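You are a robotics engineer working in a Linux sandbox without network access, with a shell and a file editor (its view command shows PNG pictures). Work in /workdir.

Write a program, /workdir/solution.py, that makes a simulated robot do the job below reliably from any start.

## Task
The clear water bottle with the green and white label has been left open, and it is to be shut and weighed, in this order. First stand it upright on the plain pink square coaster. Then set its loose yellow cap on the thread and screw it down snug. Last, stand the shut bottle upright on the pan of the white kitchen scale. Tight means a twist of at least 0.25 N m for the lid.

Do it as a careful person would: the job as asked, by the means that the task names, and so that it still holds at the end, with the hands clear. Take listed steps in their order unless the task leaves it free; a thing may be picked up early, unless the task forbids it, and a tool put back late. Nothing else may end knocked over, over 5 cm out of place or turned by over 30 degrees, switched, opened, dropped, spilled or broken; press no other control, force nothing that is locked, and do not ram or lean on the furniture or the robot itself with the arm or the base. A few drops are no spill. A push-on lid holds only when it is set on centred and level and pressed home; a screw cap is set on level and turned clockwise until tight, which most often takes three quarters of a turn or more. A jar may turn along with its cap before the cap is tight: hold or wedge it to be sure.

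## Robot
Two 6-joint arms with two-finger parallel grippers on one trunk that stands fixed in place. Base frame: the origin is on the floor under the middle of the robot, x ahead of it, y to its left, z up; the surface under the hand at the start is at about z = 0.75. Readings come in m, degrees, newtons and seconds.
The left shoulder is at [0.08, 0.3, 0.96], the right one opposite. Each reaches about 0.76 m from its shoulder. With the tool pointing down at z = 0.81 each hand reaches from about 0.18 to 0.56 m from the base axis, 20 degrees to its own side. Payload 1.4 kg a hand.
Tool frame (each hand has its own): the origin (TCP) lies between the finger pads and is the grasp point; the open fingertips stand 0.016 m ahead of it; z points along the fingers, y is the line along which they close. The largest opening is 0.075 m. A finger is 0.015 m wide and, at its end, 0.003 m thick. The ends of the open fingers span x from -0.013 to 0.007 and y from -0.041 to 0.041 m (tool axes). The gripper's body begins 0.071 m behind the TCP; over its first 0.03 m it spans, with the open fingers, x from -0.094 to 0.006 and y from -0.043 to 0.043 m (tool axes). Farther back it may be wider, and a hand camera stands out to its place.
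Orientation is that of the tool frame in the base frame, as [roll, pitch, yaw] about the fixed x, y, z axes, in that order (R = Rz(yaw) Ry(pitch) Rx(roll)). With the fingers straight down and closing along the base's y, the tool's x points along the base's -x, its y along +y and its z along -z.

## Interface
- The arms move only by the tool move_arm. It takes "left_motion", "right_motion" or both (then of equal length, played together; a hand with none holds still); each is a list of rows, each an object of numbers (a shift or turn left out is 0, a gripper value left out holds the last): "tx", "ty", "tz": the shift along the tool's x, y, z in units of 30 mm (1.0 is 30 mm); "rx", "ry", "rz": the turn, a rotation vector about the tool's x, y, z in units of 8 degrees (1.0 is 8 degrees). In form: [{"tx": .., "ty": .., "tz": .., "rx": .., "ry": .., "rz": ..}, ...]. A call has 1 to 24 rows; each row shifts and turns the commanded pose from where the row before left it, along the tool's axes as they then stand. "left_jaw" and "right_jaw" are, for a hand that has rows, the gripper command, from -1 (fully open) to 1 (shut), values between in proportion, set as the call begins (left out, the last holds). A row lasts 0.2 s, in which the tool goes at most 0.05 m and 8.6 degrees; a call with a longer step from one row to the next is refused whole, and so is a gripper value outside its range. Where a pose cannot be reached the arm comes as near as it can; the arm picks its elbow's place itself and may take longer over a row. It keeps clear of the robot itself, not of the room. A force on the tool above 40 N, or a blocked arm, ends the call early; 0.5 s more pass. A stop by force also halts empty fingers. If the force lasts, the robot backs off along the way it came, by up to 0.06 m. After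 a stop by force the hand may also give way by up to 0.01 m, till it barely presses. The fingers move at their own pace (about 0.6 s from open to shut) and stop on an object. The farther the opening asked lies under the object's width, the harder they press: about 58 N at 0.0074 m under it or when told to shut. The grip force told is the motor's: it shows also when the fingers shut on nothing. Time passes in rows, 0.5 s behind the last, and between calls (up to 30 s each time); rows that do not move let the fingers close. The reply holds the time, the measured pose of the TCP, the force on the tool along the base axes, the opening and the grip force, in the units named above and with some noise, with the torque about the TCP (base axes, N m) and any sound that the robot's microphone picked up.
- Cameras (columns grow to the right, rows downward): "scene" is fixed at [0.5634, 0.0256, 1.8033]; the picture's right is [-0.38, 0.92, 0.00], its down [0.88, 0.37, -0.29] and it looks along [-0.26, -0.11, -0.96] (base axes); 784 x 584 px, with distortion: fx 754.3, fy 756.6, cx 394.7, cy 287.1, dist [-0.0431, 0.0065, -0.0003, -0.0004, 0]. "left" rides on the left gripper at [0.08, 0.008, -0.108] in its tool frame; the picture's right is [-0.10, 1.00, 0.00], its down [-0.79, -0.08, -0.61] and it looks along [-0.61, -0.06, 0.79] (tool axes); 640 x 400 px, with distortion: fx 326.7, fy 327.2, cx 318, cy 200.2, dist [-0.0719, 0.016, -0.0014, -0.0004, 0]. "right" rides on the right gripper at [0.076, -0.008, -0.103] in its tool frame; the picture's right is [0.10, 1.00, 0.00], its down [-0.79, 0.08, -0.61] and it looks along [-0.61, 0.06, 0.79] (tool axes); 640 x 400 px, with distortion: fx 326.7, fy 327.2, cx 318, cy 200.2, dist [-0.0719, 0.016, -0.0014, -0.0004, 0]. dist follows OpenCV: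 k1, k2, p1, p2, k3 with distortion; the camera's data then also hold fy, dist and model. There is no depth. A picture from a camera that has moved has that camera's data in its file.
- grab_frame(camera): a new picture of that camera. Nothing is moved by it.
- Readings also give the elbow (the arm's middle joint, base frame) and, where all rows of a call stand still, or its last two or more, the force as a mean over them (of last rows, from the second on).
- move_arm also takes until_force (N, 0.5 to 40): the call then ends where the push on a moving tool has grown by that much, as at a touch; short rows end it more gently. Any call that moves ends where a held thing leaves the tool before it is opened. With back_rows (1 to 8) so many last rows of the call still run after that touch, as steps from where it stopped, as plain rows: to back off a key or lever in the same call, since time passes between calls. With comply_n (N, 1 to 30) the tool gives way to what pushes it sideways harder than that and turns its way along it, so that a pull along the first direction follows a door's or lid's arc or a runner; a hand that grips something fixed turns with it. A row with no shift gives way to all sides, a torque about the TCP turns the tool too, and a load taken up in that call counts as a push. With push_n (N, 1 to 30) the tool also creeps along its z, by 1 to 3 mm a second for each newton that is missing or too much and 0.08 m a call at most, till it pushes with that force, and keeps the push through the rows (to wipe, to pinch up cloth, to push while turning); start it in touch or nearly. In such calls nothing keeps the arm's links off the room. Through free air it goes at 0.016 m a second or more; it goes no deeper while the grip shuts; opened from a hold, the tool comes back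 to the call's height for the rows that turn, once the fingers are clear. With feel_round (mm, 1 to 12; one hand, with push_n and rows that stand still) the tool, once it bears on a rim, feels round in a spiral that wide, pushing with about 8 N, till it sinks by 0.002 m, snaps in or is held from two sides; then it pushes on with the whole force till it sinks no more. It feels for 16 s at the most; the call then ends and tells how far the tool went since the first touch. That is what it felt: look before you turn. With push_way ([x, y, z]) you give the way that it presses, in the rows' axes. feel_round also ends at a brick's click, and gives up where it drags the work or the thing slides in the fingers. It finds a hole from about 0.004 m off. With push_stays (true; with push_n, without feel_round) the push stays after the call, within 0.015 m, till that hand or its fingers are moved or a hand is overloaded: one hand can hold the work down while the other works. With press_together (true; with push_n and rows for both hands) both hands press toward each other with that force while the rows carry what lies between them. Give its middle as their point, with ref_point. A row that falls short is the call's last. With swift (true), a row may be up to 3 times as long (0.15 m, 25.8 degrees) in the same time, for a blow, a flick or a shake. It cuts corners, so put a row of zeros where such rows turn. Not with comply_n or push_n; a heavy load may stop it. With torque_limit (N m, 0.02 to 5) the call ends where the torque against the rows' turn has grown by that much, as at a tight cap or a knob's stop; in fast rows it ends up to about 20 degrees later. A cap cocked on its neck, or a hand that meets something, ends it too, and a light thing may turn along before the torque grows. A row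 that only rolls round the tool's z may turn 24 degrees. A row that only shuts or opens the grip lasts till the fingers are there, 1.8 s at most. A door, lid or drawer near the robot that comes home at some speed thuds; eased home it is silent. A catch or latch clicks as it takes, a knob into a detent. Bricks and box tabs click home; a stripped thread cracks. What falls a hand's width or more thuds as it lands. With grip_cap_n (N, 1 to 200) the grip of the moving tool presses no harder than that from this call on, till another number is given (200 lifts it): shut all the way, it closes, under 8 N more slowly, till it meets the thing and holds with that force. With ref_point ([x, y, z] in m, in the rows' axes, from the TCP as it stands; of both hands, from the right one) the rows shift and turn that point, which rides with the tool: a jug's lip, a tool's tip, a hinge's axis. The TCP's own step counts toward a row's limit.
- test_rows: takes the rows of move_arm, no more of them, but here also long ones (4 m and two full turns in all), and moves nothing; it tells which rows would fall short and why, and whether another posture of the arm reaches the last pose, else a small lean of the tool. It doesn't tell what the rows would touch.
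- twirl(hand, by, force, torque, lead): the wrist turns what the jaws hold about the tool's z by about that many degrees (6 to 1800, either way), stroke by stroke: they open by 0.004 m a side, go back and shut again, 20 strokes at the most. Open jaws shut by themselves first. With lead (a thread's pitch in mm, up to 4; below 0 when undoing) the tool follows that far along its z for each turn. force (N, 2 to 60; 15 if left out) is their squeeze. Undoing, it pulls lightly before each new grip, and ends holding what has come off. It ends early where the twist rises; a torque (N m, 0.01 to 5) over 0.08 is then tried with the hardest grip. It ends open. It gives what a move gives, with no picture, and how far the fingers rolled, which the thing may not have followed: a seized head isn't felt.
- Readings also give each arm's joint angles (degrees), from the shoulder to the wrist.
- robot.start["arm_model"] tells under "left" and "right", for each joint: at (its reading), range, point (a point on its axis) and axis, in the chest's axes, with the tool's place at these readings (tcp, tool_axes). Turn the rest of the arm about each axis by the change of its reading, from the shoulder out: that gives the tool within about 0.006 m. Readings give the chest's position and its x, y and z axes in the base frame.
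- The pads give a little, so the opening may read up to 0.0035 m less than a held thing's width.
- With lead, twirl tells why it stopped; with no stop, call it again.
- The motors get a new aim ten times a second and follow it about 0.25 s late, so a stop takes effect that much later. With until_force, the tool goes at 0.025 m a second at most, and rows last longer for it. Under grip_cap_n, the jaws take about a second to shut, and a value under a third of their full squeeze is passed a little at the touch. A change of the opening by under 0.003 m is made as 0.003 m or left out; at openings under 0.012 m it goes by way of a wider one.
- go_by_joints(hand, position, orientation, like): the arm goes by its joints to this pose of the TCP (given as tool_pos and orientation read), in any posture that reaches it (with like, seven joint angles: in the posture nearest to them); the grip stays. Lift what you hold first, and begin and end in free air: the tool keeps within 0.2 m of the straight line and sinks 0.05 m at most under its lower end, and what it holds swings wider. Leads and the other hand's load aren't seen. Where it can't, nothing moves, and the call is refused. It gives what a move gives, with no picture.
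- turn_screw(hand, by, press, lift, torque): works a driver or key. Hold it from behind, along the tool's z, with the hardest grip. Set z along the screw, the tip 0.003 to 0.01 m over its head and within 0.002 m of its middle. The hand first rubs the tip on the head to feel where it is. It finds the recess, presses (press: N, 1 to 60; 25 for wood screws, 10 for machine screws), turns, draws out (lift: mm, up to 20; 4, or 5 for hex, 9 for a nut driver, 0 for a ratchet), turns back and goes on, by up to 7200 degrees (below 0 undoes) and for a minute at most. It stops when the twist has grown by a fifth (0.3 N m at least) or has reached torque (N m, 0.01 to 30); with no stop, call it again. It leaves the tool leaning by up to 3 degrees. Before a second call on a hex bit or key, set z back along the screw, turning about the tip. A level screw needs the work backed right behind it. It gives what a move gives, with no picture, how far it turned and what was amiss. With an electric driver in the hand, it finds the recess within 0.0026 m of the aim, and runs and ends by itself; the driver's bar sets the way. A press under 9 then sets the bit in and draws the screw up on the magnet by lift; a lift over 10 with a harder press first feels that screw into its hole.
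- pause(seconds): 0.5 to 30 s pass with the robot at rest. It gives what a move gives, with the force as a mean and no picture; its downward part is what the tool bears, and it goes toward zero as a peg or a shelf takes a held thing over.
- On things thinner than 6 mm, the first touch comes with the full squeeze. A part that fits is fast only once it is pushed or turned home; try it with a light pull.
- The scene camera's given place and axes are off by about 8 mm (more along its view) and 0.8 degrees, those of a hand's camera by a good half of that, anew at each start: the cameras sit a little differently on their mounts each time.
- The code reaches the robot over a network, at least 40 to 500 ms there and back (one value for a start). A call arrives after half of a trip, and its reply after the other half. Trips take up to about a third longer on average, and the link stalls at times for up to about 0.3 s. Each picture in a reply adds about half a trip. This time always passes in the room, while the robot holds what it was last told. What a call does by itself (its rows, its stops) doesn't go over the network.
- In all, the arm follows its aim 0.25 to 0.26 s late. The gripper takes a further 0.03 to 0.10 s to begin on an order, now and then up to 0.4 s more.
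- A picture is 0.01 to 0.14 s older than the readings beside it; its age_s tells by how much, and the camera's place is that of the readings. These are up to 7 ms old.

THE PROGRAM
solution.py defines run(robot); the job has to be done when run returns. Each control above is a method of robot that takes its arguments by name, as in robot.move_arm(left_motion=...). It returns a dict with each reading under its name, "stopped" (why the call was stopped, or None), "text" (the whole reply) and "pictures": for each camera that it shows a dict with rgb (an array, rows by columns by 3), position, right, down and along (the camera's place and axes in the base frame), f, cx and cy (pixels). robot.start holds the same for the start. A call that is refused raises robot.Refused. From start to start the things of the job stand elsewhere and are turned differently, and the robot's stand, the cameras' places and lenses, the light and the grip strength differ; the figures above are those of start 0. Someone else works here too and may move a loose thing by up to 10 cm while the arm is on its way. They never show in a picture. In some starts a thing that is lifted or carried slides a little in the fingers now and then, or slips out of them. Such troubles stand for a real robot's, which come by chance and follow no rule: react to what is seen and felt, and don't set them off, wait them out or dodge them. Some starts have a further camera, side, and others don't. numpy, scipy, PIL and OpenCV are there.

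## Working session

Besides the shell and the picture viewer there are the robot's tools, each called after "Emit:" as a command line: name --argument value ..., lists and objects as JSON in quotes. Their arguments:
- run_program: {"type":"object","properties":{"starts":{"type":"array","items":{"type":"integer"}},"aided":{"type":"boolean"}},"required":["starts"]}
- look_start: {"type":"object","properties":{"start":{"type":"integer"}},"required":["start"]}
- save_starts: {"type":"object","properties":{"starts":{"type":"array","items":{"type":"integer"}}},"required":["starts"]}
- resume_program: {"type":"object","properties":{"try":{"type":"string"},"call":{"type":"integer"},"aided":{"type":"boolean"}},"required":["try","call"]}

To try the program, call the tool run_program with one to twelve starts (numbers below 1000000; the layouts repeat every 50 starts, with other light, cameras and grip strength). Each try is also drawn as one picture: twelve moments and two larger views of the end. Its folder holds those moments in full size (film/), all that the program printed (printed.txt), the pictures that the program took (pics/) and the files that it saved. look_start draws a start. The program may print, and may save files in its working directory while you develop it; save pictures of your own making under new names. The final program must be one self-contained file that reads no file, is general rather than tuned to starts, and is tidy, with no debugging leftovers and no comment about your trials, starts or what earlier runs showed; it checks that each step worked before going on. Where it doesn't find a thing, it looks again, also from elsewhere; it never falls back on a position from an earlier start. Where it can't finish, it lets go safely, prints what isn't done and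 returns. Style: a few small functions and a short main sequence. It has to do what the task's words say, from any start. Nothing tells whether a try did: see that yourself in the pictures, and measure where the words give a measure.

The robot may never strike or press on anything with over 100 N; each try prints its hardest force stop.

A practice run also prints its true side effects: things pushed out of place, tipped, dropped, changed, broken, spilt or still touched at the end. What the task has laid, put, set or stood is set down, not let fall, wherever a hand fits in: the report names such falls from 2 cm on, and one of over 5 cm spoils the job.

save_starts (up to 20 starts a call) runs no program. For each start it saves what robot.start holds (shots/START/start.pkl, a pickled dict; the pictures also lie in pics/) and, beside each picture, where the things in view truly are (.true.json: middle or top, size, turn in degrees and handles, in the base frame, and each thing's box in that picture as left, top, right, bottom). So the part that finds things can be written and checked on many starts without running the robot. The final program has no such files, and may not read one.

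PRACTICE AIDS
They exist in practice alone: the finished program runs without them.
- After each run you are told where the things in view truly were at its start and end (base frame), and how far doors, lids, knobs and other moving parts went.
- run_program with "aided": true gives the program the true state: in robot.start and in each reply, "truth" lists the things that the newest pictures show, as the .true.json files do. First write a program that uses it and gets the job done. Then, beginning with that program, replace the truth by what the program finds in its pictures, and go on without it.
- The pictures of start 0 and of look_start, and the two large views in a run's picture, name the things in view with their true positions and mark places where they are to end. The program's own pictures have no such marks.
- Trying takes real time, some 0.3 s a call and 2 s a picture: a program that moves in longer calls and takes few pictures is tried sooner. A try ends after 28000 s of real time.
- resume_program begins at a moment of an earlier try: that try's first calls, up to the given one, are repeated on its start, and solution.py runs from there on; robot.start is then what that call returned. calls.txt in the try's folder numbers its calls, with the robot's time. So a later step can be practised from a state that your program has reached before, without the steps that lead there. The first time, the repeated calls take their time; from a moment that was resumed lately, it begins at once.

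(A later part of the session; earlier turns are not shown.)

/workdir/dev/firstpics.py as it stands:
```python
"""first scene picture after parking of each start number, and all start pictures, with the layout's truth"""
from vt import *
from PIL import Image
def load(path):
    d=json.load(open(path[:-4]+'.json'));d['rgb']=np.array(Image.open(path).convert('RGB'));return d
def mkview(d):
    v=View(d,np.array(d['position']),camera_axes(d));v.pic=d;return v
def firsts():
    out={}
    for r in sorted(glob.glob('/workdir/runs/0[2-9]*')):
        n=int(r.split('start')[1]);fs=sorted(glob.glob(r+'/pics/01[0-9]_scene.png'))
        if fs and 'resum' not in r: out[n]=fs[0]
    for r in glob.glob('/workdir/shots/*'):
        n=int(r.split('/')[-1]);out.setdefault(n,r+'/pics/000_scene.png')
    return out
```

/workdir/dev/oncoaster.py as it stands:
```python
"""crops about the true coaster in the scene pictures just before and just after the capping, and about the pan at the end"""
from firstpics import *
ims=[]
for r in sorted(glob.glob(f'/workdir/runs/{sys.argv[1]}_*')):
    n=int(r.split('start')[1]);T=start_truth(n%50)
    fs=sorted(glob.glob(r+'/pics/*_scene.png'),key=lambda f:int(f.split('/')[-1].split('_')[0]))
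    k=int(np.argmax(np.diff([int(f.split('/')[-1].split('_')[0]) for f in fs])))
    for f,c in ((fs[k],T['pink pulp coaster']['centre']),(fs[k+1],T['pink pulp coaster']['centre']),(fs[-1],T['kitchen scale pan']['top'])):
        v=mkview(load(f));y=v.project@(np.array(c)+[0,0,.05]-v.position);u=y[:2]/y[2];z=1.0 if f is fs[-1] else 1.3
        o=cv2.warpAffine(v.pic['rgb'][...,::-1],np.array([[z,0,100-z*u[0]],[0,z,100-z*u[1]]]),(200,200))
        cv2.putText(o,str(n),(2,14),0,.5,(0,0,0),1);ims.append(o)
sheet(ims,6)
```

Emit:
run_program --starts '[1200,1202,1203,1205,1207,1208,1209,1210,1211,1212]'

```text
start 1200: the program ran to its end; ended at 419 s after 219 calls; force stops 0; side effects: none; picture: runs/052_start1200/film.png
truly, at the start (base frame, m): water bottle middle [0.532, -0.047, 0.856], turned -176.0 degrees; pink pulp coaster middle [0.388, 0.084, 0.751], turned -73.0 degrees; kitchen scale pan top [0.448, -0.239, 0.768], turned -90.0 degrees; kitchen scale tare button middle [0.344, -0.294, 0.769], slid to -0.0 (shut 0.0, open 0.002); kitchen scale middle [0.43, -0.239, 0.759], turned -90.0 degrees; lid middle [0.43, 0.231, 0.756], turned -90.0 degrees; pink cards in an open sleeve middle [0.37, -0.45, 0.751], turned -90.0 degrees; sponge middle [0.6, 0.215, 0.766]; rough cream art board middle [0.605, 0.36, 0.751], turned -88.0 degrees; blue wave gift box lid middle [0.59, -0.49, 0.779], turned -88.0 degrees; blue wave gift box middle [0.59, -0.49, 0.77], turned -88.0 degrees; blank art board middle [0.61, 0.51, 0.751], turned -92.0 degrees; rinsing bowl middle [0.78, 0.23, 0.784], turned -90.0 degrees; dish of rice paste middle [0.78, 0.39, 0.761], turned -90.0 degrees; blank art board middle [0.61, 0.66, 0.751], turned -87.0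 degrees
truly, at the end (base frame, m): water bottle middle [0.444, -0.24, 0.874], turned -161.0 degrees; pink pulp coaster middle [0.388, 0.084, 0.751], turned -73.0 degrees; kitchen scale pan top [0.448, -0.239, 0.768], turned -90.0 degrees; pink cards in an open sleeve middle [0.37, -0.45, 0.751], turned -90.0 degrees; lid middle [0.444, -0.24, 0.978], turned 6.0 degrees; kitchen scale tare button middle [0.344, -0.294, 0.769], slid to -0.0 (shut 0.0, open 0.002); blue wave gift box lid middle [0.59, -0.49, 0.779], turned -88.0 degrees; kitchen scale middle [0.43, -0.239, 0.759], turned -90.0 degrees; blue wave gift box middle [0.59, -0.49, 0.77], turned -88.0 degrees; blank art board middle [0.61, 0.51, 0.751], turned -92.0 degrees
truly, parts that move: kitchen scale tare button slides from 0 (shut) to 2 (open) mm: -0 at the start, -0 to -0 on the way, -0 at the end; middle bench drawer slides from 0 (shut) to 360 (open) mm: 0 at the start, 0 to 0 on the way, 0 at the end; sealer arm turns from -28 (shut) to 0 (open) degrees: -28 at the start, -28 to -28 on the way, -28 at the end; sealer timer dial turns from -60 (shut) to 60 (open) degrees: -60 at the start, -60 to -60 on the way, -60 at the end

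start 1202: the program ran to its end; ended at 406 s after 217 calls; force stops 0; side effects: none; picture: runs/052_start1202/film.png
truly, at the start (base frame, m): water bottle middle [0.651, -0.064, 0.856], turned 46.0 degrees; pink pulp coaster middle [0.439, 0.159, 0.751], turned -25.0 degrees; kitchen scale pan top [0.548, -0.304, 0.768], turned -90.0 degrees; kitchen scale tare button middle [0.444, -0.359, 0.769], slid to -0.0 (shut 0.0, open 0.002); kitchen scale middle [0.53, -0.304, 0.759], turned -90.0 degrees; lid middle [0.53, 0.166, 0.756], turned -90.0 degrees; pink cards in an open sleeve middle [0.47, -0.5, 0.751], turned -90.0 degrees; right bench drawer middle [0.578, -0.314, 0.63], slid to 0.0 (shut 0.0, open 0.36); middle bench drawer middle [0.578, 0.301, 0.63], slid to 0.0 (shut 0.0, open 0.36); rough cream art board middle [0.705, 0.31, 0.751], turned -88.0 degrees; sponge middle [0.7, 0.165, 0.766]; blank art board middle [0.71, 0.46, 0.751], turned -92.0 degrees; blue wave gift box lid middle [0.69, -0.54, 0.779], turned -88.0 degrees; blue wave gift box middle [0.69, -0.54, 0.77], turned -88.0 degrees
truly, at the end (base frame, m): water bottle middle [0.545, -0.299, 0.874], turned 24.0 degrees; pink pulp coaster middle [0.439, 0.159, 0.751], turned -25.0 degrees; kitchen scale pan top [0.548, -0.304, 0.768], turned -90.0 degrees; pink cards in an open sleeve middle [0.47, -0.5, 0.751], turned -90.0 degrees; lid middle [0.545, -0.299, 0.978], turned 26.0 degrees; kitchen scale tare button middle [0.444, -0.359, 0.769], slid to -0.0 (shut 0.0, open 0.002); kitchen scale middle [0.53, -0.304, 0.759], turned -90.0 degrees
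truly, parts that move: kitchen scale tare button slides from 0 (shut) to 2 (open) mm: -0 at the start, -0 to -0 on the way, -0 at the end; right bench drawer slides from 0 (shut) to 360 (open) mm: 0 at the start, 0 to 0 on the way, 0 at the end; middle bench drawer slides from 0 (shut) to 360 (open) mm: 0 at the start, 0 to 0 on the way, 0 at the end; sealer arm turns from -28 (shut) to 0 (open) degrees: -28 at the start, -28 to -28 on the way, -28 at the end

start 1203: the program ran to its end; ended at 334 s after 205 calls; force stops 0; side effects: none; picture: runs/052_start1203/film.png
truly, at the start (base frame, m): water bottle middle [0.576, 0.016, 0.856], turned -63.0 degrees; pink pulp coaster middle [0.39, 0.151, 0.751], turned -106.0 degrees; kitchen scale pan top [0.498, -0.182, 0.768], turned -90.0 degrees; kitchen scale tare button middle [0.394, -0.237, 0.769], slid to -0.0 (shut 0.0, open 0.002); lid middle [0.48, 0.288, 0.756], turned -90.0 degrees; kitchen scale middle [0.48, -0.182, 0.759], turned -90.0 degrees; pink cards in an open sleeve middle [0.42, -0.55, 0.751], turned -90.0 degrees; middle bench drawer middle [0.528, 0.251, 0.63], slid to 0.0 (shut 0.0, open 0.36); rough cream art board middle [0.655, 0.26, 0.751], turned -88.0 degrees; right bench drawer middle [0.528, -0.364, 0.63], slid to 0.0 (shut 0.0, open 0.36); blank art board middle [0.66, 0.41, 0.751], turned -92.0 degrees; sponge middle [0.65, 0.115, 0.766]; blue wave gift box lid middle [0.64, -0.59, 0.779], turned -88.0 degrees; blank art board middle [0.66, 0.56, 0.751], turned -87.0 degrees; blue wave gift box middle [0.64, -0.59, 0.77], turned -88.0 degrees; dish of rice paste middle [0.83, 0.29, 0.761], turned -90.0 degrees
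truly, at the end (base frame, m): water bottle middle [0.491, -0.178, 0.874], turned -75.0 degrees; pink pulp coaster middle [0.39, 0.151, 0.751], turned -107.0 degrees; kitchen scale pan top [0.498, -0.182, 0.768], turned -90.0 degrees; pink cards in an open sleeve middle [0.42, -0.55, 0.751], turned -90.0 degrees; lid middle [0.491, -0.178, 0.978], turned -24.0 degrees; kitchen scale tare button middle [0.394, -0.237, 0.769], slid to -0.0 (shut 0.0, open 0.002)
truly, parts that move: kitchen scale tare button slides from 0 (shut) to 2 (open) mm: -0 at the start, -0 to -0 on the way, -0 at the end; middle bench drawer slides from 0 (shut) to 360 (open) mm: 0 at the start, 0 to 0 on the way, 0 at the end; right bench drawer slides from 0 (shut) to 360 (open) mm: 0 at the start, 0 to 0 on the way, 0 at the end

start 1205: the program ran to its end; ended at 341 s after 203 calls; force stops 0; side effects: none; picture: runs/052_start1205/film.png
truly, at the start (base frame, m): water bottle middle [0.558, -0.057, 0.856], turned 160.0 degrees; pink pulp coaster middle [0.464, 0.061, 0.751], turned 50.0 degrees; kitchen scale pan top [0.543, -0.25, 0.768], turned -90.0 degrees; kitchen scale tare button middle [0.439, -0.305, 0.769], slid to -0.0 (shut 0.0, open 0.002); kitchen scale middle [0.525, -0.25, 0.759], turned -90.0 degrees; lid middle [0.525, 0.22, 0.756], turned -90.0 degrees; pink cards in an open sleeve middle [0.42, -0.5, 0.751], turned -90.0 degrees; rough cream art board middle [0.655, 0.31, 0.751], turned -88.0 degrees; sponge middle [0.65, 0.165, 0.766]; blank art board middle [0.66, 0.46, 0.751], turned -92.0 degrees; blue wave gift box lid middle [0.64, -0.54, 0.779], turned -88.0 degrees; blue wave gift box middle [0.64, -0.54, 0.77], turned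 -88.0 degrees; blank art board middle [0.66, 0.61, 0.751], turned -87.0 degrees
truly, at the end (base frame, m): water bottle middle [0.544, -0.25, 0.874], turned 142.0 degrees; pink pulp coaster middle [0.464, 0.061, 0.751], turned 50.0 degrees; kitchen scale pan top [0.543, -0.25, 0.768], turned -90.0 degrees; pink cards in an open sleeve middle [0.42, -0.5, 0.751], turned -90.0 degrees; kitchen scale tare button middle [0.439, -0.305, 0.769], slid to -0.0 (shut 0.0, open 0.002); lid middle [0.544, -0.25, 0.978], turned -34.0 degrees
truly, parts that move: kitchen scale tare button slides from 0 (shut) to 2 (open) mm: -0 at the start, -0 to -0 on the way, -0 at the end; middle bench drawer slides from 0 (shut) to 360 (open) mm: 0 at the start, 0 to 0 on the way, 0 at the end; sealer arm turns from -28 (shut) to 0 (open) degrees: -28 at the start, -28 to -28 on the way, -28 at the end; sealer timer dial turns from -60 (shut) to 60 (open) degrees: -60 at the start, -60 to -60 on the way, -60 at the end

start 1207: the program ran to its end; ended at 382 s after 205 calls; force stops 0; side effects: none; picture: runs/052_start1207/film.png
truly, at the start (base frame, m): water bottle middle [0.71, -0.134, 0.856], turned -20.0 degrees; pink pulp coaster middle [0.421, 0.075, 0.751], turned 168.0 degrees; kitchen scale pan top [0.498, -0.235, 0.768], turned -90.0 degrees; kitchen scale tare button middle [0.394, -0.29, 0.769], slid to -0.0 (shut 0.0, open 0.002); kitchen scale middle [0.48, -0.235, 0.759], turned -90.0 degrees; lid middle [0.48, 0.235, 0.756], turned -90.0 degrees; pink cards in an open sleeve middle [0.42, -0.55, 0.751], turned -90.0 degrees; rough cream art board middle [0.655, 0.26, 0.751], turned -88.0 degrees; blank art board middle [0.66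, 0.41, 0.751], turned -92.0 degrees; sponge middle [0.65, 0.115, 0.766]; blue wave gift box lid middle [0.64, -0.59, 0.779], turned -88.0 degrees; blank art board middle [0.66, 0.56, 0.751], turned -87.0 degrees; blue wave gift box middle [0.64, -0.59, 0.77], turned -88.0 degrees
truly, at the end (base frame, m): water bottle middle [0.501, -0.236, 0.874], turned -16.0 degrees; pink pulp coaster middle [0.421, 0.075, 0.751], turned 167.0 degrees; kitchen scale pan top [0.498, -0.235, 0.768], turned -90.0 degrees; pink cards in an open sleeve middle [0.42, -0.55, 0.751], turned -90.0 degrees; lid middle [0.501, -0.236, 0.978], turned -16.0 degrees; kitchen scale tare button middle [0.394, -0.29, 0.769], slid to -0.0 (shut 0.0, open 0.002); kitchen scale middle [0.48, -0.235, 0.759], turned -90.0 degrees
truly, parts that move: kitchen scale tare button slides from 0 (shut) to 2 (open) mm: -0 at the start, -0 to -0 on the way, -0 at the end; sealer arm turns from -28 (shut) to 0 (open) degrees: -28 at the start, -28 to -28 on the way, -28 at the end

start 1208: the program ran to its end; ended at 368 s after 230 calls; force stops 0; side effects: none; picture: runs/052_start1208/film.png
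truly, at the start (base frame, m): water bottle middle [0.487, 0.069, 0.856], turned 58.0 degrees; pink pulp coaster middle [0.472, 0.192, 0.751], turned 105.0 degrees; kitchen scale pan top [0.498, -0.143, 0.768], turned -90.0 degrees; lid middle [0.48, 0.327, 0.756], turned -90.0 degrees; kitchen scale tare button middle [0.394, -0.198, 0.769], slid to -0.0 (shut 0.0, open 0.002); kitchen scale middle [0.48, -0.143, 0.759], turned -90.0 degrees; pink cards in an open sleeve middle [0.42, -0.5, 0.751], turned -90.0 degrees; rough cream art board middle [0.655, 0.31, 0.751], turned -88.0 degrees; sponge middle [0.65, 0.165, 0.766]; blank art board middle [0.66, 0.46, 0.751], turned -92.0 degrees; blue wave gift box lid middle [0.64, -0.54, 0.779], turned -88.0 degrees; blue wave gift box middle [0.64, -0.54, 0.77], turned -88.0 degrees; blank art board middle [0.66, 0.61, 0.751], turned -87.0 degrees
truly, at the end (base frame, m): water bottle middle [0.504, -0.14, 0.874], turned 38.0 degrees; pink pulp coaster middle [0.472, 0.192, 0.751], turned 104.0 degrees; kitchen scale pan top [0.498, -0.143, 0.768], turned -90.0 degrees; pink cards in an open sleeve middle [0.42, -0.5, 0.751], turned -90.0 degrees; kitchen scale tare button middle [0.394, -0.198, 0.769], slid to -0.0 (shut 0.0, open 0.002); lid middle [0.504, -0.14, 0.978], turned -28.0 degrees
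truly, parts that move: kitchen scale tare button slides from 0 (shut) to 2 (open) mm: -0 at the start, -0 to -0 on the way, -0 at the end; middle bench drawer slides from 0 (shut) to 360 (open) mm: 0 at the start, 0 to 0 on the way, 0 at the end
Trouble: the right arm was stopped: stopped in row 7 (right hand): the held thing left the tool; the commanded pose is now the measured one

start 1209: the program ran to its end; ended at 383 s after 212 calls; force stops 0; side effects: none; picture: runs/052_start1209/film.png
truly, at the start (base frame, m): water bottle middle [0.681, -0.01, 0.856], turned -15.0 degrees; pink pulp coaster middle [0.39, 0.173, 0.751], turned 71.0 degrees; kitchen scale pan top [0.498, -0.259, 0.768], turned -90.0 degrees; kitchen scale tare button middle [0.394, -0.314, 0.769], slid to -0.0 (shut 0.0, open 0.002); kitchen scale middle [0.48, -0.259, 0.759], turned -90.0 degrees; lid middle [0.48, 0.211, 0.756], turned -90.0 degrees; pink cards in an open sleeve middle [0.42, -0.45, 0.751], turned -90.0 degrees; sponge middle [0.65, 0.215, 0.766]; rough cream art board middle [0.655, 0.36, 0.751], turned -88.0 degrees; blue wave gift box lid middle [0.64, -0.49, 0.779], turned -88.0 degrees; blue wave gift box middle [0.64, -0.49, 0.77], turned -88.0 degrees; blank art board middle [0.66, 0.51, 0.751], turned -92.0 degrees
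truly, at the end (base frame, m): water bottle middle [0.494, -0.256, 0.874], turned -23.0 degrees; pink pulp coaster middle [0.39, 0.173, 0.751], turned 70.0 degrees; kitchen scale pan top [0.498, -0.259, 0.768], turned -90.0 degrees; pink cards in an open sleeve middle [0.42, -0.45, 0.751], turned -90.0 degrees; lid middle [0.494, -0.256, 0.978], turned 41.0 degrees; kitchen scale tare button middle [0.394, -0.314, 0.769], slid to -0.0 (shut 0.0, open 0.002); kitchen scale middle [0.48, -0.259, 0.759], turned -90.0 degrees
truly, parts that move: kitchen scale tare button slides from 0 (shut) to 2 (open) mm: -0 at the start, -0 to -0 on the way, -0 at the end; sealer arm turns from -28 (shut) to 0 (open) degrees: -28 at the start, -28 to -28 on the way, -28 at the end; middle bench drawer slides from 0 (shut) to 360 (open) mm: 0 at the start, 0 to 0 on the way, 0 at the end; sealer timer dial turns from -60 (shut) to 60 (open) degrees: -60 at the start, -60 to -60 on the way, -60 at the end

start 1210: the program ran to its end; ended at 425 s after 224 calls; force stops 0; side effects: none; picture: runs/052_start1210/film.png
truly, at the start (base frame, m): water bottle middle [0.549, -0.079, 0.856], turned 147.0 degrees; pink pulp coaster middle [0.509, 0.098, 0.751], turned -146.0 degrees; kitchen scale pan top [0.551, -0.25, 0.768], turned -90.0 degrees; kitchen scale tare button middle [0.447, -0.305, 0.769], slid to -0.0 (shut 0.0, open 0.002); kitchen scale middle [0.533, -0.25, 0.759], turned -90.0 degrees; lid middle [0.533, 0.22, 0.756], turned -90.0 degrees; pink cards in an open sleeve middle [0.42, -0.5, 0.751], turned -90.0 degrees; rough cream art board middle [0.655, 0.31, 0.751], turned -88.0 degrees; sponge middle [0.65, 0.165, 0.766]; blank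 art board middle [0.66, 0.46, 0.751], turned -92.0 degrees; blue wave gift box lid middle [0.64, -0.54, 0.779], turned -88.0 degrees; blue wave gift box middle [0.64, -0.54, 0.77], turned -88.0 degrees; blank art board middle [0.66, 0.61, 0.751], turned -87.0 degrees
truly, at the end (base frame, m): water bottle middle [0.551, -0.246, 0.874], turned 130.0 degrees; pink pulp coaster middle [0.509, 0.098, 0.751], turned -145.0 degrees; kitchen scale pan top [0.551, -0.25, 0.768], turned -90.0 degrees; pink cards in an open sleeve middle [0.42, -0.5, 0.751], turned -90.0 degrees; kitchen scale tare button middle [0.447, -0.305, 0.769], slid to -0.0 (shut 0.0, open 0.002); lid middle [0.551, -0.246, 0.978], turned -30.0 degrees
truly, parts that move: kitchen scale tare button slides from 0 (shut) to 2 (open) mm: -0 at the start, -0 to -0 on the way, -0 at the end; middle bench drawer slides from 0 (shut) to 360 (open) mm: 0 at the start, 0 to 0 on the way, 0 at the end; sealer arm turns from -28 (shut) to 0 (open) degrees: -28 at the start, -28 to -28 on the way, -28 at the end; sealer timer dial turns from -60 (shut) to 60 (open) degrees: -60 at the start, -60 to -60 on the way, -60 at the end

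start 1211: the program ran to its end; ended at 370 s after 223 calls; force stops 0; side effects: none; picture: runs/052_start1211/film.png
truly, at the start (base frame, m): water bottle middle [0.582, -0.067, 0.856], turned 115.0 degrees; pink pulp coaster middle [0.355, 0.022, 0.751], turned -147.0 degrees; kitchen scale pan top [0.437, -0.25, 0.768], turned -90.0 degrees; kitchen scale tare button middle [0.333, -0.305, 0.769], slid to -0.0 (shut 0.0, open 0.002); kitchen scale middle [0.419, -0.25, 0.759], turned -90.0 degrees; lid middle [0.419, 0.22, 0.756], turned -90.0 degrees; pink cards in an open sleeve middle [0.42, -0.5, 0.751], turned -90.0 degrees; rough cream art board middle [0.655, 0.31, 0.751], turned -88.0 degrees; sponge middle [0.65, 0.165, 0.766]; blank art board middle [0.66, 0.46, 0.751], turned -92.0 degrees; blue wave gift box lid middle [0.64, -0.54, 0.779], turned -88.0 degrees; blue wave gift box middle [0.64, -0.54, 0.77], turned -88.0 degrees; blank art board middle [0.66, 0.61, 0.751], turned -87.0 degrees
truly, at the end (base frame, m): water bottle middle [0.434, -0.249, 0.874], turned 132.0 degrees; pink pulp coaster middle [0.355, 0.022, 0.751], turned -147.0 degrees; kitchen scale pan top [0.437, -0.25, 0.768], turned -90.0 degrees; lid middle [0.434, -0.249, 0.978], turned -9.0 degrees; pink cards in an open sleeve middle [0.42, -0.5, 0.751], turned -90.0 degrees; kitchen scale tare button middle [0.333, -0.305, 0.769], slid to -0.0 (shut 0.0, open 0.002); kitchen scale middle [0.419, -0.25, 0.759], turned -90.0 degrees; blue wave gift box lid middle [0.64, -0.54, 0.779], turned -88.0 degrees
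truly, parts that move: kitchen scale tare button slides from 0 (shut) to 2 (open) mm: -0 at the start, -0 to -0 on the way, -0 at the end; middle bench drawer slides from 0 (shut) to 360 (open) mm: 0 at the start, 0 to 0 on the way, 0 at the end

start 1212: the program ran to its end; ended at 403 s after 205 calls; force stops 0; side effects: none; picture: runs/052_start1212/film.png
truly, at the start (base frame, m): water bottle middle [0.429, 0.047, 0.856], turned 163.0 degrees; pink pulp coaster middle [0.45, 0.236, 0.751], turned -91.0 degrees; kitchen scale pan top [0.448, -0.116, 0.768], turned -90.0 degrees; lid middle [0.43, 0.354, 0.756], turned -90.0 degrees; kitchen scale tare button middle [0.344, -0.171, 0.769], slid to -0.0 (shut 0.0, open 0.002); kitchen scale middle [0.43, -0.116, 0.759], turned -90.0 degrees; pink cards in an open sleeve middle [0.37, -0.5, 0.751], turned -90.0 degrees; rough cream art board middle [0.605, 0.31, 0.751], turned -88.0 degrees; sponge middle [0.6, 0.165, 0.766]; blank art board middle [0.61, 0.46, 0.751], turned -92.0 degrees; blue wave gift box lid middle [0.59, -0.54, 0.779], turned -88.0 degrees; blue wave gift box middle [0.59, -0.54, 0.77], turned -88.0 degrees; blank art board middle [0.61, 0.61, 0.751], turned -87.0 degrees; dish of rice paste middle [0.78, 0.34, 0.761], turned -90.0 degrees; rinsing bowl middle [0.78, 0.18, 0.784], turned -90.0 degrees
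truly, at the end (base frame, m): water bottle middle [0.443, -0.116, 0.874], turned 161.0 degrees; pink pulp coaster middle [0.45, 0.236, 0.751], turned -91.0 degrees; pink cards in an open sleeve middle [0.37, -0.5, 0.751], turned -90.0 degrees; blue wave gift box lid middle [0.59, -0.54, 0.779], turned -88.0 degrees; lid middle [0.443, -0.116, 0.978], turned -9.0 degrees; blue wave gift box middle [0.59, -0.54, 0.77], turned -88.0 degrees; kitchen scale tare button middle [0.344, -0.171, 0.769], slid to -0.0 (shut 0.0, open 0.002)
truly, parts that move: kitchen scale tare button slides from 0 (shut) to 2 (open) mm: -0 at the start, -0 to -0 on the way, -0 at the end; middle bench drawer slides from 0 (shut) to 360 (open) mm: 0 at the start, 0 to 0 on the way, 0 at the end
```

```bash
cd /workdir/dev; python3 oncoaster.py 052; for d in ../runs/052_*; do echo "$d: $(wc -l < $d/printed.txt)"; done | tr '\n' ' '
```

```text
../runs/052_start1200: 0 ../runs/052_start1202: 0 ../runs/052_start1203: 0 ../runs/052_start1205: 0 ../runs/052_start1207: 0 ../runs/052_start1208: 1 ../runs/052_start1209: 0 ../runs/052_start1210: 0 ../runs/052_start1211: 0 ../runs/052_start1212: 0 
```

View /tmp/m.png

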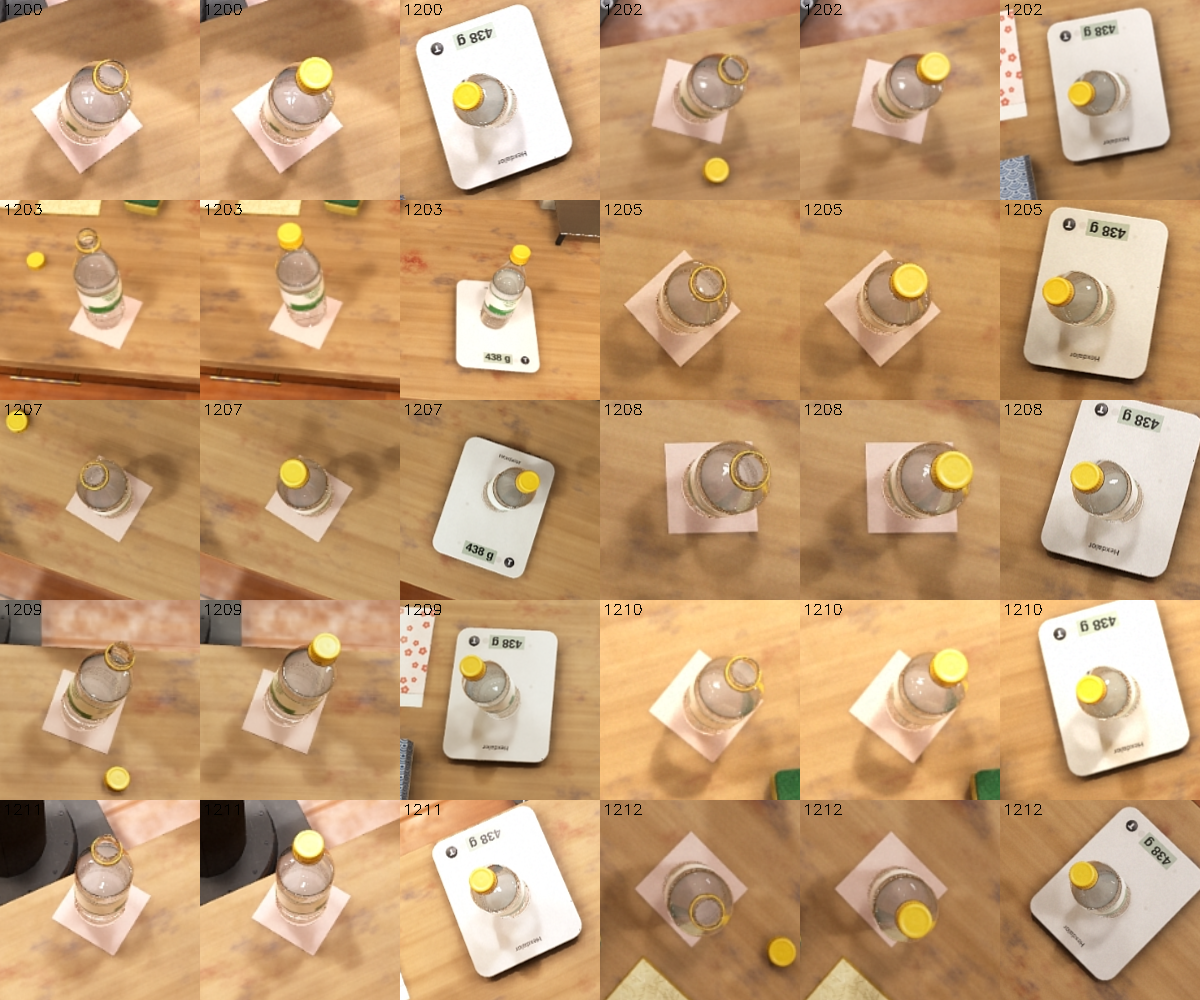

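Emit:
run_program --starts '[1213,1214,1216,1217,1218,1219,1220,1222,1223,1224]'

```text
start 1213: the program ran to its end; ended at 341 s after 213 calls; force stops 0; side effects: none; picture: runs/053_start1213/film.png
truly, at the start (base frame, m): water bottle middle [0.464, -0.01, 0.856], turned -56.0 degrees; pink pulp coaster middle [0.342, -0.055, 0.751], turned 149.0 degrees; kitchen scale pan top [0.4, -0.3, 0.768], turned -90.0 degrees; kitchen scale middle [0.382, -0.3, 0.759], turned -90.0 degrees; kitchen scale tare button middle [0.296, -0.355, 0.769], slid to -0.0 (shut 0.0, open 0.002); lid middle [0.382, 0.17, 0.756], turned -90.0 degrees; rough cream art board middle [0.605, 0.26, 0.751], turned -88.0 degrees; middle bench drawer middle [0.478, 0.251, 0.63], slid to 0.0 (shut 0.0, open 0.36); blank art board middle [0.61, 0.41, 0.751], turned -92.0 degrees; right bench drawer middle [0.478, -0.364, 0.63], slid to 0.0 (shut 0.0, open 0.36); pink cards in an open sleeve middle [0.37, -0.55, 0.751], turned -90.0 degrees; sponge middle [0.6, 0.115, 0.766]; blue wave gift box lid middle [0.59, -0.59, 0.779], turned -88.0 degrees; blank art board middle [0.61, 0.56, 0.751], turned -87.0 degrees; blue wave gift box middle [0.59, -0.59, 0.77], turned -88.0 degrees; dish of rice paste middle [0.78, 0.29, 0.761], turned -90.0 degrees
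truly, at the end (base frame, m): water bottle middle [0.399, -0.296, 0.874], turned -55.0 degrees; pink pulp coaster middle [0.342, -0.055, 0.751], turned 148.0 degrees; kitchen scale pan top [0.4, -0.3, 0.768], turned -90.0 degrees; lid middle [0.399, -0.296, 0.978], turned -16.0 degrees; kitchen scale tare button middle [0.296, -0.355, 0.769], slid to -0.0 (shut 0.0, open 0.002); pink cards in an open sleeve middle [0.37, -0.55, 0.751], turned -90.0 degrees; kitchen scale middle [0.382, -0.3, 0.759], turned -90.0 degrees; blue wave gift box lid middle [0.59, -0.59, 0.779], turned -88.0 degrees; blue wave gift box middle [0.59, -0.59, 0.77], turned -88.0 degrees
truly, parts that move: kitchen scale tare button slides from 0 (shut) to 2 (open) mm: -0 at the start, -0 to -0 on the way, -0 at the end; middle bench drawer slides from 0 (shut) to 360 (open) mm: 0 at the start, 0 to 0 on the way, 0 at the end; right bench drawer slides from 0 (shut) to 360 (open) mm: 0 at the start, 0 to 0 on the way, 0 at the end

start 1214: the program ran to its end; ended at 382 s after 203 calls; force stops 0; side effects: none; picture: runs/053_start1214/film.png
truly, at the start (base frame, m): water bottle middle [0.623, 0.012, 0.856], turned -174.0 degrees; pink pulp coaster middle [0.463, 0.07, 0.751], turned 127.0 degrees; kitchen scale pan top [0.498, -0.141, 0.768], turned -90.0 degrees; lid middle [0.48, 0.329, 0.756], turned -90.0 degrees; kitchen scale tare button middle [0.394, -0.196, 0.769], slid to -0.0 (shut 0.0, open 0.002); kitchen scale middle [0.48, -0.141, 0.759], turned -90.0 degrees; pink cards in an open sleeve middle [0.42, -0.55, 0.751], turned -90.0 degrees; rough cream art board middle [0.655, 0.26, 0.751], turned -88.0 degrees; blank art board middle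 [0.66, 0.41, 0.751], turned -92.0 degrees; sponge middle [0.65, 0.115, 0.766]; blue wave gift box lid middle [0.64, -0.59, 0.779], turned -88.0 degrees; blank art board middle [0.66, 0.56, 0.751], turned -87.0 degrees; blue wave gift box middle [0.64, -0.59, 0.77], turned -88.0 degrees; dish of rice paste middle [0.83, 0.29, 0.761], turned -90.0 degrees
truly, at the end (base frame, m): water bottle middle [0.498, -0.144, 0.874], turned 178.0 degrees; pink pulp coaster middle [0.463, 0.07, 0.751], turned 128.0 degrees; kitchen scale pan top [0.498, -0.141, 0.768], turned -90.0 degrees; pink cards in an open sleeve middle [0.42, -0.55, 0.751], turned -90.0 degrees; kitchen scale tare button middle [0.394, -0.196, 0.769], slid to -0.0 (shut 0.0, open 0.002); lid middle [0.498, -0.144, 0.978], turned -30.0 degrees
truly, parts that move: kitchen scale tare button slides from 0 (shut) to 2 (open) mm: -0 at the start, -0 to -0 on the way, -0 at the end

start 1216: the program ran to its end; ended at 320 s after 207 calls; force stops 0; side effects: none; picture: runs/053_start1216/film.png
truly, at the start (base frame, m): water bottle middle [0.48, -0.028, 0.856], turned -74.0 degrees; pink pulp coaster middle [0.382, 0.178, 0.751], turned -161.0 degrees; kitchen scale pan top [0.463, -0.2, 0.768], turned -90.0 degrees; kitchen scale tare button middle [0.359, -0.255, 0.769], slid to -0.0 (shut 0.0, open 0.002); lid middle [0.445, 0.27, 0.756], turned -90.0 degrees; kitchen scale middle [0.445, -0.2, 0.759], turned -90.0 degrees; pink cards in an open sleeve middle [0.42, -0.45, 0.751], turned -90.0 degrees; right bench drawer middle [0.528, -0.264, 0.63], slid to 0.0 (shut 0.0, open 0.36); middle bench drawer middle [0.528, 0.351, 0.63], slid to 0.0 (shut 0.0, open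 0.36); sponge middle [0.65, 0.215, 0.766]; rough cream art board middle [0.655, 0.36, 0.751], turned -88.0 degrees; blue wave gift box lid middle [0.64, -0.49, 0.779], turned -88.0 degrees; blue wave gift box middle [0.64, -0.49, 0.77], turned -88.0 degrees; blank art board middle [0.66, 0.51, 0.751], turned -92.0 degrees
truly, at the end (base frame, m): water bottle middle [0.452, -0.199, 0.874], turned -60.0 degrees; pink pulp coaster middle [0.382, 0.178, 0.751], turned -161.0 degrees; kitchen scale pan top [0.463, -0.2, 0.768], turned -90.0 degrees; pink cards in an open sleeve middle [0.42, -0.45, 0.751], turned -90.0 degrees; lid middle [0.452, -0.199, 0.978], turned 5.0 degrees; kitchen scale tare button middle [0.359, -0.255, 0.769], slid to -0.0 (shut 0.0, open 0.002)
truly, parts that move: kitchen scale tare button slides from 0 (shut) to 2 (open) mm: -0 at the start, -0 to -0 on the way, -0 at the end; right bench drawer slides from 0 (shut) to 360 (open) mm: 0 at the start, 0 to 0 on the way, 0 at the end; middle bench drawer slides from 0 (shut) to 360 (open) mm: 0 at the start, 0 to 0 on the way, 0 at the end

start 1217: the program ran to its end; ended at 370 s after 235 calls; force stops 0; side effects: none; picture: runs/053_start1217/film.png
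truly, at the start (base frame, m): water bottle middle [0.664, 0.055, 0.856], turned -25.0 degrees; pink pulp coaster middle [0.496, 0.126, 0.751], turned -98.0 degrees; kitchen scale pan top [0.529, -0.2, 0.768], turned -90.0 degrees; kitchen scale tare button middle [0.425, -0.255, 0.769], slid to -0.0 (shut 0.0, open 0.002); lid middle [0.511, 0.27, 0.756], turned -90.0 degrees; kitchen scale middle [0.511, -0.2, 0.759], turned -90.0 degrees; pink cards in an open sleeve middle [0.42, -0.45, 0.751], turned -90.0 degrees; right bench drawer middle [0.528, -0.264, 0.63], slid to 0.0 (shut 0.0, open 0.36); sponge middle [0.65, 0.215, 0.766]; middle bench drawer middle [0.528, 0.351, 0.63], slid to 0.0 (shut 0.0, open 0.36); rough cream art board middle [0.655, 0.36, 0.751], turned -88.0 degrees; blue wave gift box lid middle [0.64, -0.49, 0.779], turned -88.0 degrees; blue wave gift box middle [0.64, -0.49, 0.77], turned -88.0 degrees; blank art board middle [0.66, 0.51, 0.751], turned -92.0 degrees
truly, at the end (base frame, m): water bottle middle [0.519, -0.198, 0.874], turned -43.0 degrees; pink pulp coaster middle [0.496, 0.126, 0.751], turned -98.0 degrees; kitchen scale pan top [0.529, -0.2, 0.768], turned -90.0 degrees; pink cards in an open sleeve middle [0.42, -0.45, 0.751], turned -90.0 degrees; lid middle [0.519, -0.198, 0.978], turned -25.0 degrees; kitchen scale tare button middle [0.425, -0.255, 0.769], slid to -0.0 (shut 0.0, open 0.002)
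truly, parts that move: kitchen scale tare button slides from 0 (shut) to 2 (open) mm: -0 at the start, -0 to -0 on the way, -0 at the end; right bench drawer slides from 0 (shut) to 360 (open) mm: 0 at the start, 0 to 0 on the way, 0 at the end; middle bench drawer slides from 0 (shut) to 360 (open) mm: 0 at the start, 0 to 0 on the way, 0 at the end; water mister trigger turns from 0 (shut) to 20 (open) degrees: -0 at the start, -0 to -0 on the way, -0 at the end; sealer arm turns from -28 (shut) to 0 (open) degrees: -28 at the start, -28 to -28 on the way, -28 at the end; sealer timer dial turns from -60 (shut) to 60 (open) degrees: -60 at the start, -60 to -60 on the way, -60 at the end
Trouble: the right arm was stopped: stopped in row 10 (right hand): the held thing left the tool; the commanded pose is now the measured one

start 1218: the program ran to its end; ended at 538 s after 301 calls; force stops 0; side effects: none; picture: runs/053_start1218/film.png
truly, at the start (base frame, m): water bottle middle [0.622, 0.018, 0.856], turned 146.0 degrees; pink pulp coaster middle [0.414, 0.111, 0.751], turned -174.0 degrees; kitchen scale pan top [0.448, -0.265, 0.768], turned -90.0 degrees; kitchen scale tare button middle [0.344, -0.32, 0.769], slid to -0.0 (shut 0.0, open 0.002); kitchen scale middle [0.43, -0.265, 0.759], turned -90.0 degrees; lid middle [0.43, 0.205, 0.756], turned -90.0 degrees; rough cream art board middle [0.605, 0.26, 0.751], turned -88.0 degrees; blank art board middle [0.61, 0.41, 0.751], turned -92.0 degrees; pink cards in an open sleeve middle [0.37, -0.55, 0.751], turned -90.0 degrees; sponge middle [0.6, 0.115, 0.766]; blue wave gift box lid middle [0.59, -0.59, 0.779], turned -88.0 degrees; blank art board middle [0.61, 0.56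, 0.751], turned -87.0 degrees; blue wave gift box middle [0.59, -0.59, 0.77], turned -88.0 degrees; dish of rice paste middle [0.78, 0.29, 0.761], turned -90.0 degrees; indigo pigment pad middle [0.79, 0.43, 0.759], turned -90.0 degrees; rinsing bowl middle [0.78, 0.13, 0.784], turned -90.0 degrees
truly, at the end (base frame, m): water bottle middle [0.449, -0.263, 0.874], turned 150.0 degrees; pink pulp coaster middle [0.413, 0.111, 0.751], turned -174.0 degrees; kitchen scale pan top [0.448, -0.265, 0.768], turned -90.0 degrees; lid middle [0.449, -0.263, 0.978], turned 3.0 degrees; pink cards in an open sleeve middle [0.37, -0.55, 0.751], turned -90.0 degrees; kitchen scale tare button middle [0.344, -0.32, 0.769], slid to -0.0 (shut 0.0, open 0.002); kitchen scale middle [0.43, -0.265, 0.759], turned -90.0 degrees; blue wave gift box lid middle [0.59, -0.59, 0.779], turned -88.0 degrees; blue wave gift box middle [0.59, -0.59, 0.77], turned -88.0 degrees
truly, parts that move: kitchen scale tare button slides from 0 (shut) to 2 (open) mm: -0 at the start, -0 to -0 on the way, -0 at the end; middle bench drawer slides from 0 (shut) to 360 (open) mm: 0 at the start, 0 to 0 on the way, 0 at the end
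Trouble: the right arm was stopped: stopped in row 8 (right hand): the held thing left the tool; the commanded pose is now the measured one
Trouble: the right arm was stopped: stopped in row 8 (right hand): the held thing left the tool; the commanded pose is now the measured one
Trouble: the right arm was stopped: stopped in row 7 (right hand): the held thing left the tool; the commanded pose is now the measured one

start 1219: the program ran to its end; ended at 427 s after 212 calls; force stops 0; side effects: none; picture: runs/053_start1219/film.png
truly, at the start (base frame, m): water bottle middle [0.451, -0.022, 0.856], turned -49.0 degrees; pink pulp coaster middle [0.365, 0.203, 0.751], turned -157.0 degrees; kitchen scale pan top [0.498, -0.221, 0.768], turned -90.0 degrees; kitchen scale tare button middle [0.394, -0.276, 0.769], slid to -0.0 (shut 0.0, open 0.002); lid middle [0.48, 0.249, 0.756], turned -90.0 degrees; kitchen scale middle [0.48, -0.221, 0.759], turned -90.0 degrees; pink cards in an open sleeve middle [0.42, -0.55, 0.751], turned -90.0 degrees; middle bench drawer middle [0.528, 0.251, 0.63], slid to 0.0 (shut 0.0, open 0.36); right bench drawer middle [0.528, -0.364, 0.63], slid to 0.0 (shut 0.0, open 0.36); rough cream art board middle [0.655, 0.26, 0.751], turned -88.0 degrees; blank art board middle [0.66, 0.41, 0.751], turned -92.0 degrees; sponge middle [0.65, 0.115, 0.766]; blue wave gift box lid middle [0.64, -0.59, 0.779], turned -88.0 degrees; blank art board middle [0.66, 0.56, 0.751], turned -87.0 degrees; blue wave gift box middle [0.64, -0.59, 0.77], turned -88.0 degrees
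truly, at the end (base frame, m): water bottle middle [0.489, -0.215, 0.874], turned -51.0 degrees; pink pulp coaster middle [0.365, 0.203, 0.751], turned -157.0 degrees; kitchen scale pan top [0.498, -0.221, 0.768], turned -90.0 degrees; pink cards in an open sleeve middle [0.42, -0.55, 0.751], turned -90.0 degrees; lid middle [0.489, -0.215, 0.978], turned 25.0 degrees; kitchen scale tare button middle [0.394, -0.276, 0.769], slid to -0.0 (shut 0.0, open 0.002); kitchen scale middle [0.48, -0.221, 0.759], turned -90.0 degrees
truly, parts that move: kitchen scale tare button slides from 0 (shut) to 2 (open) mm: -0 at the start, -0 to -0 on the way, -0 at the end; middle bench drawer slides from 0 (shut) to 360 (open) mm: 0 at the start, 0 to 0 on the way, 0 at the end; right bench drawer slides from 0 (shut) to 360 (open) mm: 0 at the start, 0 to 0 on the way, 0 at the end

start 1220: the program ran to its end; ended at 332 s after 210 calls; force stops 0; side effects: none; picture: runs/053_start1220/film.png
truly, at the start (base frame, m): water bottle middle [0.615, 0.003, 0.856], turned -71.0 degrees; pink pulp coaster middle [0.444, 0.045, 0.751], turned -170.0 degrees; kitchen scale pan top [0.498, -0.3, 0.768], turned -90.0 degrees; kitchen scale tare button middle [0.394, -0.355, 0.769], slid to -0.0 (shut 0.0, open 0.002); kitchen scale middle [0.48, -0.3, 0.759], turned -90.0 degrees; lid middle [0.48, 0.17, 0.756], turned -90.0 degrees; pink cards in an open sleeve middle [0.42, -0.5, 0.751], turned -90.0 degrees; right bench drawer middle [0.528, -0.314, 0.63], slid to 0.0 (shut 0.0, open 0.36); middle bench drawer middle [0.528, 0.301, 0.63], slid to 0.0 (shut 0.0, open 0.36); rough cream art board middle [0.655, 0.31, 0.751], turned -88.0 degrees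; sponge middle [0.65, 0.165, 0.766]; blank art board middle [0.66, 0.46, 0.751], turned -92.0 degrees; blue wave gift box lid middle [0.64, -0.54, 0.779], turned -88.0 degrees; blue wave gift box middle [0.64, -0.54, 0.77], turned -88.0 degrees; blank art board middle [0.66, 0.61, 0.751], turned -87.0 degrees
truly, at the end (base frame, m): water bottle middle [0.485, -0.295, 0.874], turned -73.0 degrees; pink pulp coaster middle [0.444, 0.045, 0.751], turned -169.0 degrees; kitchen scale pan top [0.498, -0.3, 0.768], turned -90.0 degrees; lid middle [0.485, -0.295, 0.978], turned -4.0 degrees; pink cards in an open sleeve middle [0.42, -0.5, 0.751], turned -90.0 degrees; kitchen scale tare button middle [0.394, -0.355, 0.769], slid to -0.0 (shut 0.0, open 0.002); kitchen scale middle [0.48, -0.3, 0.759], turned -90.0 degrees
truly, parts that move: kitchen scale tare button slides from 0 (shut) to 2 (open) mm: -0 at the start, -0 to -0 on the way, -0 at the end; right bench drawer slides from 0 (shut) to 360 (open) mm: 0 at the start, 0 to 0 on the way, 0 at the end; middle bench drawer slides from 0 (shut) to 360 (open) mm: 0 at the start, 0 to 0 on the way, 0 at the end; sealer arm turns from -28 (shut) to 0 (open) degrees: -28 at the start, -28 to -28 on the way, -28 at the end; sealer timer dial turns from -60 (shut) to 60 (open) degrees: -60 at the start, -60 to -60 on the way, -60 at the end

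start 1222: the program ran to its end; ended at 348 s after 213 calls; force stops 0; side effects: none; picture: runs/053_start1222/film.png
truly, at the start (base frame, m): water bottle middle [0.579, 0.092, 0.856], turned -179.0 degrees; pink pulp coaster middle [0.41, 0.302, 0.751], turned 74.0 degrees; kitchen scale pan top [0.548, -0.132, 0.768], turned -90.0 degrees; kitchen scale tare button middle [0.444, -0.187, 0.769], slid to -0.0 (shut 0.0, open 0.002); lid middle [0.53, 0.338, 0.756], turned -90.0 degrees; kitchen scale middle [0.53, -0.132, 0.759], turned -90.0 degrees; pink cards in an open sleeve middle [0.47, -0.5, 0.751], turned -90.0 degrees; right bench drawer middle [0.578, -0.314, 0.63], slid to 0.0 (shut 0.0, open 0.36); middle bench drawer middle [0.578, 0.301, 0.63], slid to 0.0 (shut 0.0, open 0.36); rough cream art board middle [0.705, 0.31, 0.751], turned -88.0 degrees; sponge middle [0.7, 0.165, 0.766]; blank art board middle [0.71, 0.46, 0.751], turned -92.0 degrees; blue wave gift box lid middle [0.69, -0.54, 0.779], turned -88.0 degrees; blue wave gift box middle [0.69, -0.54, 0.77], turned -88.0 degrees
truly, at the end (base frame, m): water bottle middle [0.548, -0.133, 0.874], turned 161.0 degrees; pink pulp coaster middle [0.41, 0.302, 0.751], turned 73.0 degrees; kitchen scale pan top [0.548, -0.132, 0.768], turned -90.0 degrees; pink cards in an open sleeve middle [0.47, -0.5, 0.751], turned -90.0 degrees; kitchen scale tare button middle [0.444, -0.187, 0.769], slid to -0.0 (shut 0.0, open 0.002)
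truly, parts that move: kitchen scale tare button slides from 0 (shut) to 2 (open) mm: -0 at the start, -0 to -0 on the way, -0 at the end; right bench drawer slides from 0 (shut) to 360 (open) mm: 0 at the start, 0 to 0 on the way, 0 at the end; middle bench drawer slides from 0 (shut) to 360 (open) mm: 0 at the start, 0 to 0 on the way, 0 at the end

start 1223: the program ran to its end; ended at 508 s after 319 calls; force stops 0; side effects: none; picture: runs/053_start1223/film.png
truly, at the start (base frame, m): water bottle middle [0.658, -0.029, 0.856], turned 102.0 degrees; pink pulp coaster middle [0.51, 0.129, 0.751], turned -150.0 degrees; kitchen scale pan top [0.557, -0.25, 0.768], turned -90.0 degrees; kitchen scale tare button middle [0.453, -0.305, 0.769], slid to -0.0 (shut 0.0, open 0.002); kitchen scale middle [0.539, -0.25, 0.759], turned -90.0 degrees; lid middle [0.539, 0.22, 0.756], turned -90.0 degrees; pink cards in an open sleeve middle [0.42, -0.5, 0.751], turned -90.0 degrees; rough cream art board middle [0.655, 0.31, 0.751], turned -88.0 degrees; sponge middle [0.65, 0.165, 0.766]; blank art board middle [0.66, 0.46, 0.751], turned -92.0 degrees; blue wave gift box lid middle [0.64, -0.54, 0.779], turned -88.0 degrees; blue wave gift box middle [0.64, -0.54, 0.77], turned -88.0 degrees; blank art board middle [0.66, 0.61, 0.751], turned -87.0 degrees
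truly, at the end (base frame, m): water bottle middle [0.56, -0.249, 0.874], turned 78.0 degrees; pink pulp coaster middle [0.51, 0.129, 0.751], turned -150.0 degrees; kitchen scale pan top [0.557, -0.25, 0.768], turned -90.0 degrees; pink cards in an open sleeve middle [0.42, -0.5, 0.751], turned -90.0 degrees; kitchen scale tare button middle [0.453, -0.305, 0.769], slid to -0.0 (shut 0.0, open 0.002); lid middle [0.56, -0.249, 0.978], turned -32.0 degrees
truly, parts that move: kitchen scale tare button slides from 0 (shut) to 2 (open) mm: -0 at the start, -0 to -0 on the way, -0 at the end; sealer arm turns from -28 (shut) to 0 (open) degrees: -28 at the start, -28 to -28 on the way, -28 at the end; sealer timer dial turns from -60 (shut) to 60 (open) degrees: -60 at the start, -60 to -60 on the way, -60 at the end
Trouble: the right arm was stopped: stopped in row 16 (right hand): the held thing left the tool; the commanded pose is now the measured one
Trouble: the right arm was stopped: stopped in row 10 (right hand): the held thing left the tool; the commanded pose is now the measured one

start 1224: the program ran to its end; ended at 386 s after 217 calls; force stops 0; side effects: none; picture: runs/053_start1224/film.png
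truly, at the start (base frame, m): water bottle middle [0.624, -0.007, 0.856], turned -50.0 degrees; pink pulp coaster middle [0.438, 0.066, 0.751], turned 42.0 degrees; kitchen scale pan top [0.498, -0.279, 0.768], turned -90.0 degrees; kitchen scale tare button middle [0.394, -0.334, 0.769], slid to -0.0 (shut 0.0, open 0.002); kitchen scale middle [0.48, -0.279, 0.759], turned -90.0 degrees; lid middle [0.48, 0.191, 0.756], turned -90.0 degrees; pink cards in an open sleeve middle [0.42, -0.45, 0.751], turned -90.0 degrees; right bench drawer middle [0.528, -0.264, 0.63], slid to 0.0 (shut 0.0, open 0.36); sponge middle [0.65, 0.215, 0.766]; middle bench drawer middle [0.528, 0.351, 0.63], slid to 0.0 (shut 0.0, open 0.36); rough cream art board middle [0.655, 0.36, 0.751], turned -88.0 degrees; blue wave gift box lid middle [0.64, -0.49, 0.779], turned -88.0 degrees; blue wave gift box middle [0.64, -0.49, 0.77], turned -88.0 degrees; blank art board middle [0.66, 0.51, 0.751], turned -92.0 degrees
truly, at the end (base frame, m): water bottle middle [0.482, -0.274, 0.874], turned -41.0 degrees; pink pulp coaster middle [0.438, 0.066, 0.751], turned 42.0 degrees; kitchen scale pan top [0.498, -0.279, 0.768], turned -90.0 degrees; lid middle [0.482, -0.274, 0.978], turned 2.0 degrees; pink cards in an open sleeve middle [0.42, -0.45, 0.751], turned -90.0 degrees; kitchen scale tare button middle [0.394, -0.334, 0.769], slid to -0.0 (shut 0.0, open 0.002); kitchen scale middle [0.48, -0.279, 0.759], turned -90.0 degrees; blue wave gift box lid middle [0.64, -0.49, 0.779], turned -88.0 degrees
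truly, parts that move: kitchen scale tare button slides from 0 (shut) to 2 (open) mm: -0 at the start, -0 to -0 on the way, -0 at the end; right bench drawer slides from 0 (shut) to 360 (open) mm: 0 at the start, 0 to 0 on the way, 0 at the end; middle bench drawer slides from 0 (shut) to 360 (open) mm: 0 at the start, 0 to 0 on the way, 0 at the end; sealer arm turns from -28 (shut) to 0 (open) degrees: -28 at the start, -28 to -28 on the way, -28 at the end; sealer timer dial turns from -60 (shut) to 60 (open) degrees: -60 at the start, -60 to -60 on the way, -60 at the end
```

```bash
cd /workdir/dev; cmp ../solution.py old/solution_run050.py && echo same; python3 oncoaster.py 053; for d in ../runs/053_*; do echo "${d##*start}:$(wc -l < $d/printed.txt)"; done | tr '\n' ' '
```

```text
same
1213:0 1214:0 1216:0 1217:1 1218:3 1219:0 1220:0 1222:0 1223:2 1224:0 
```

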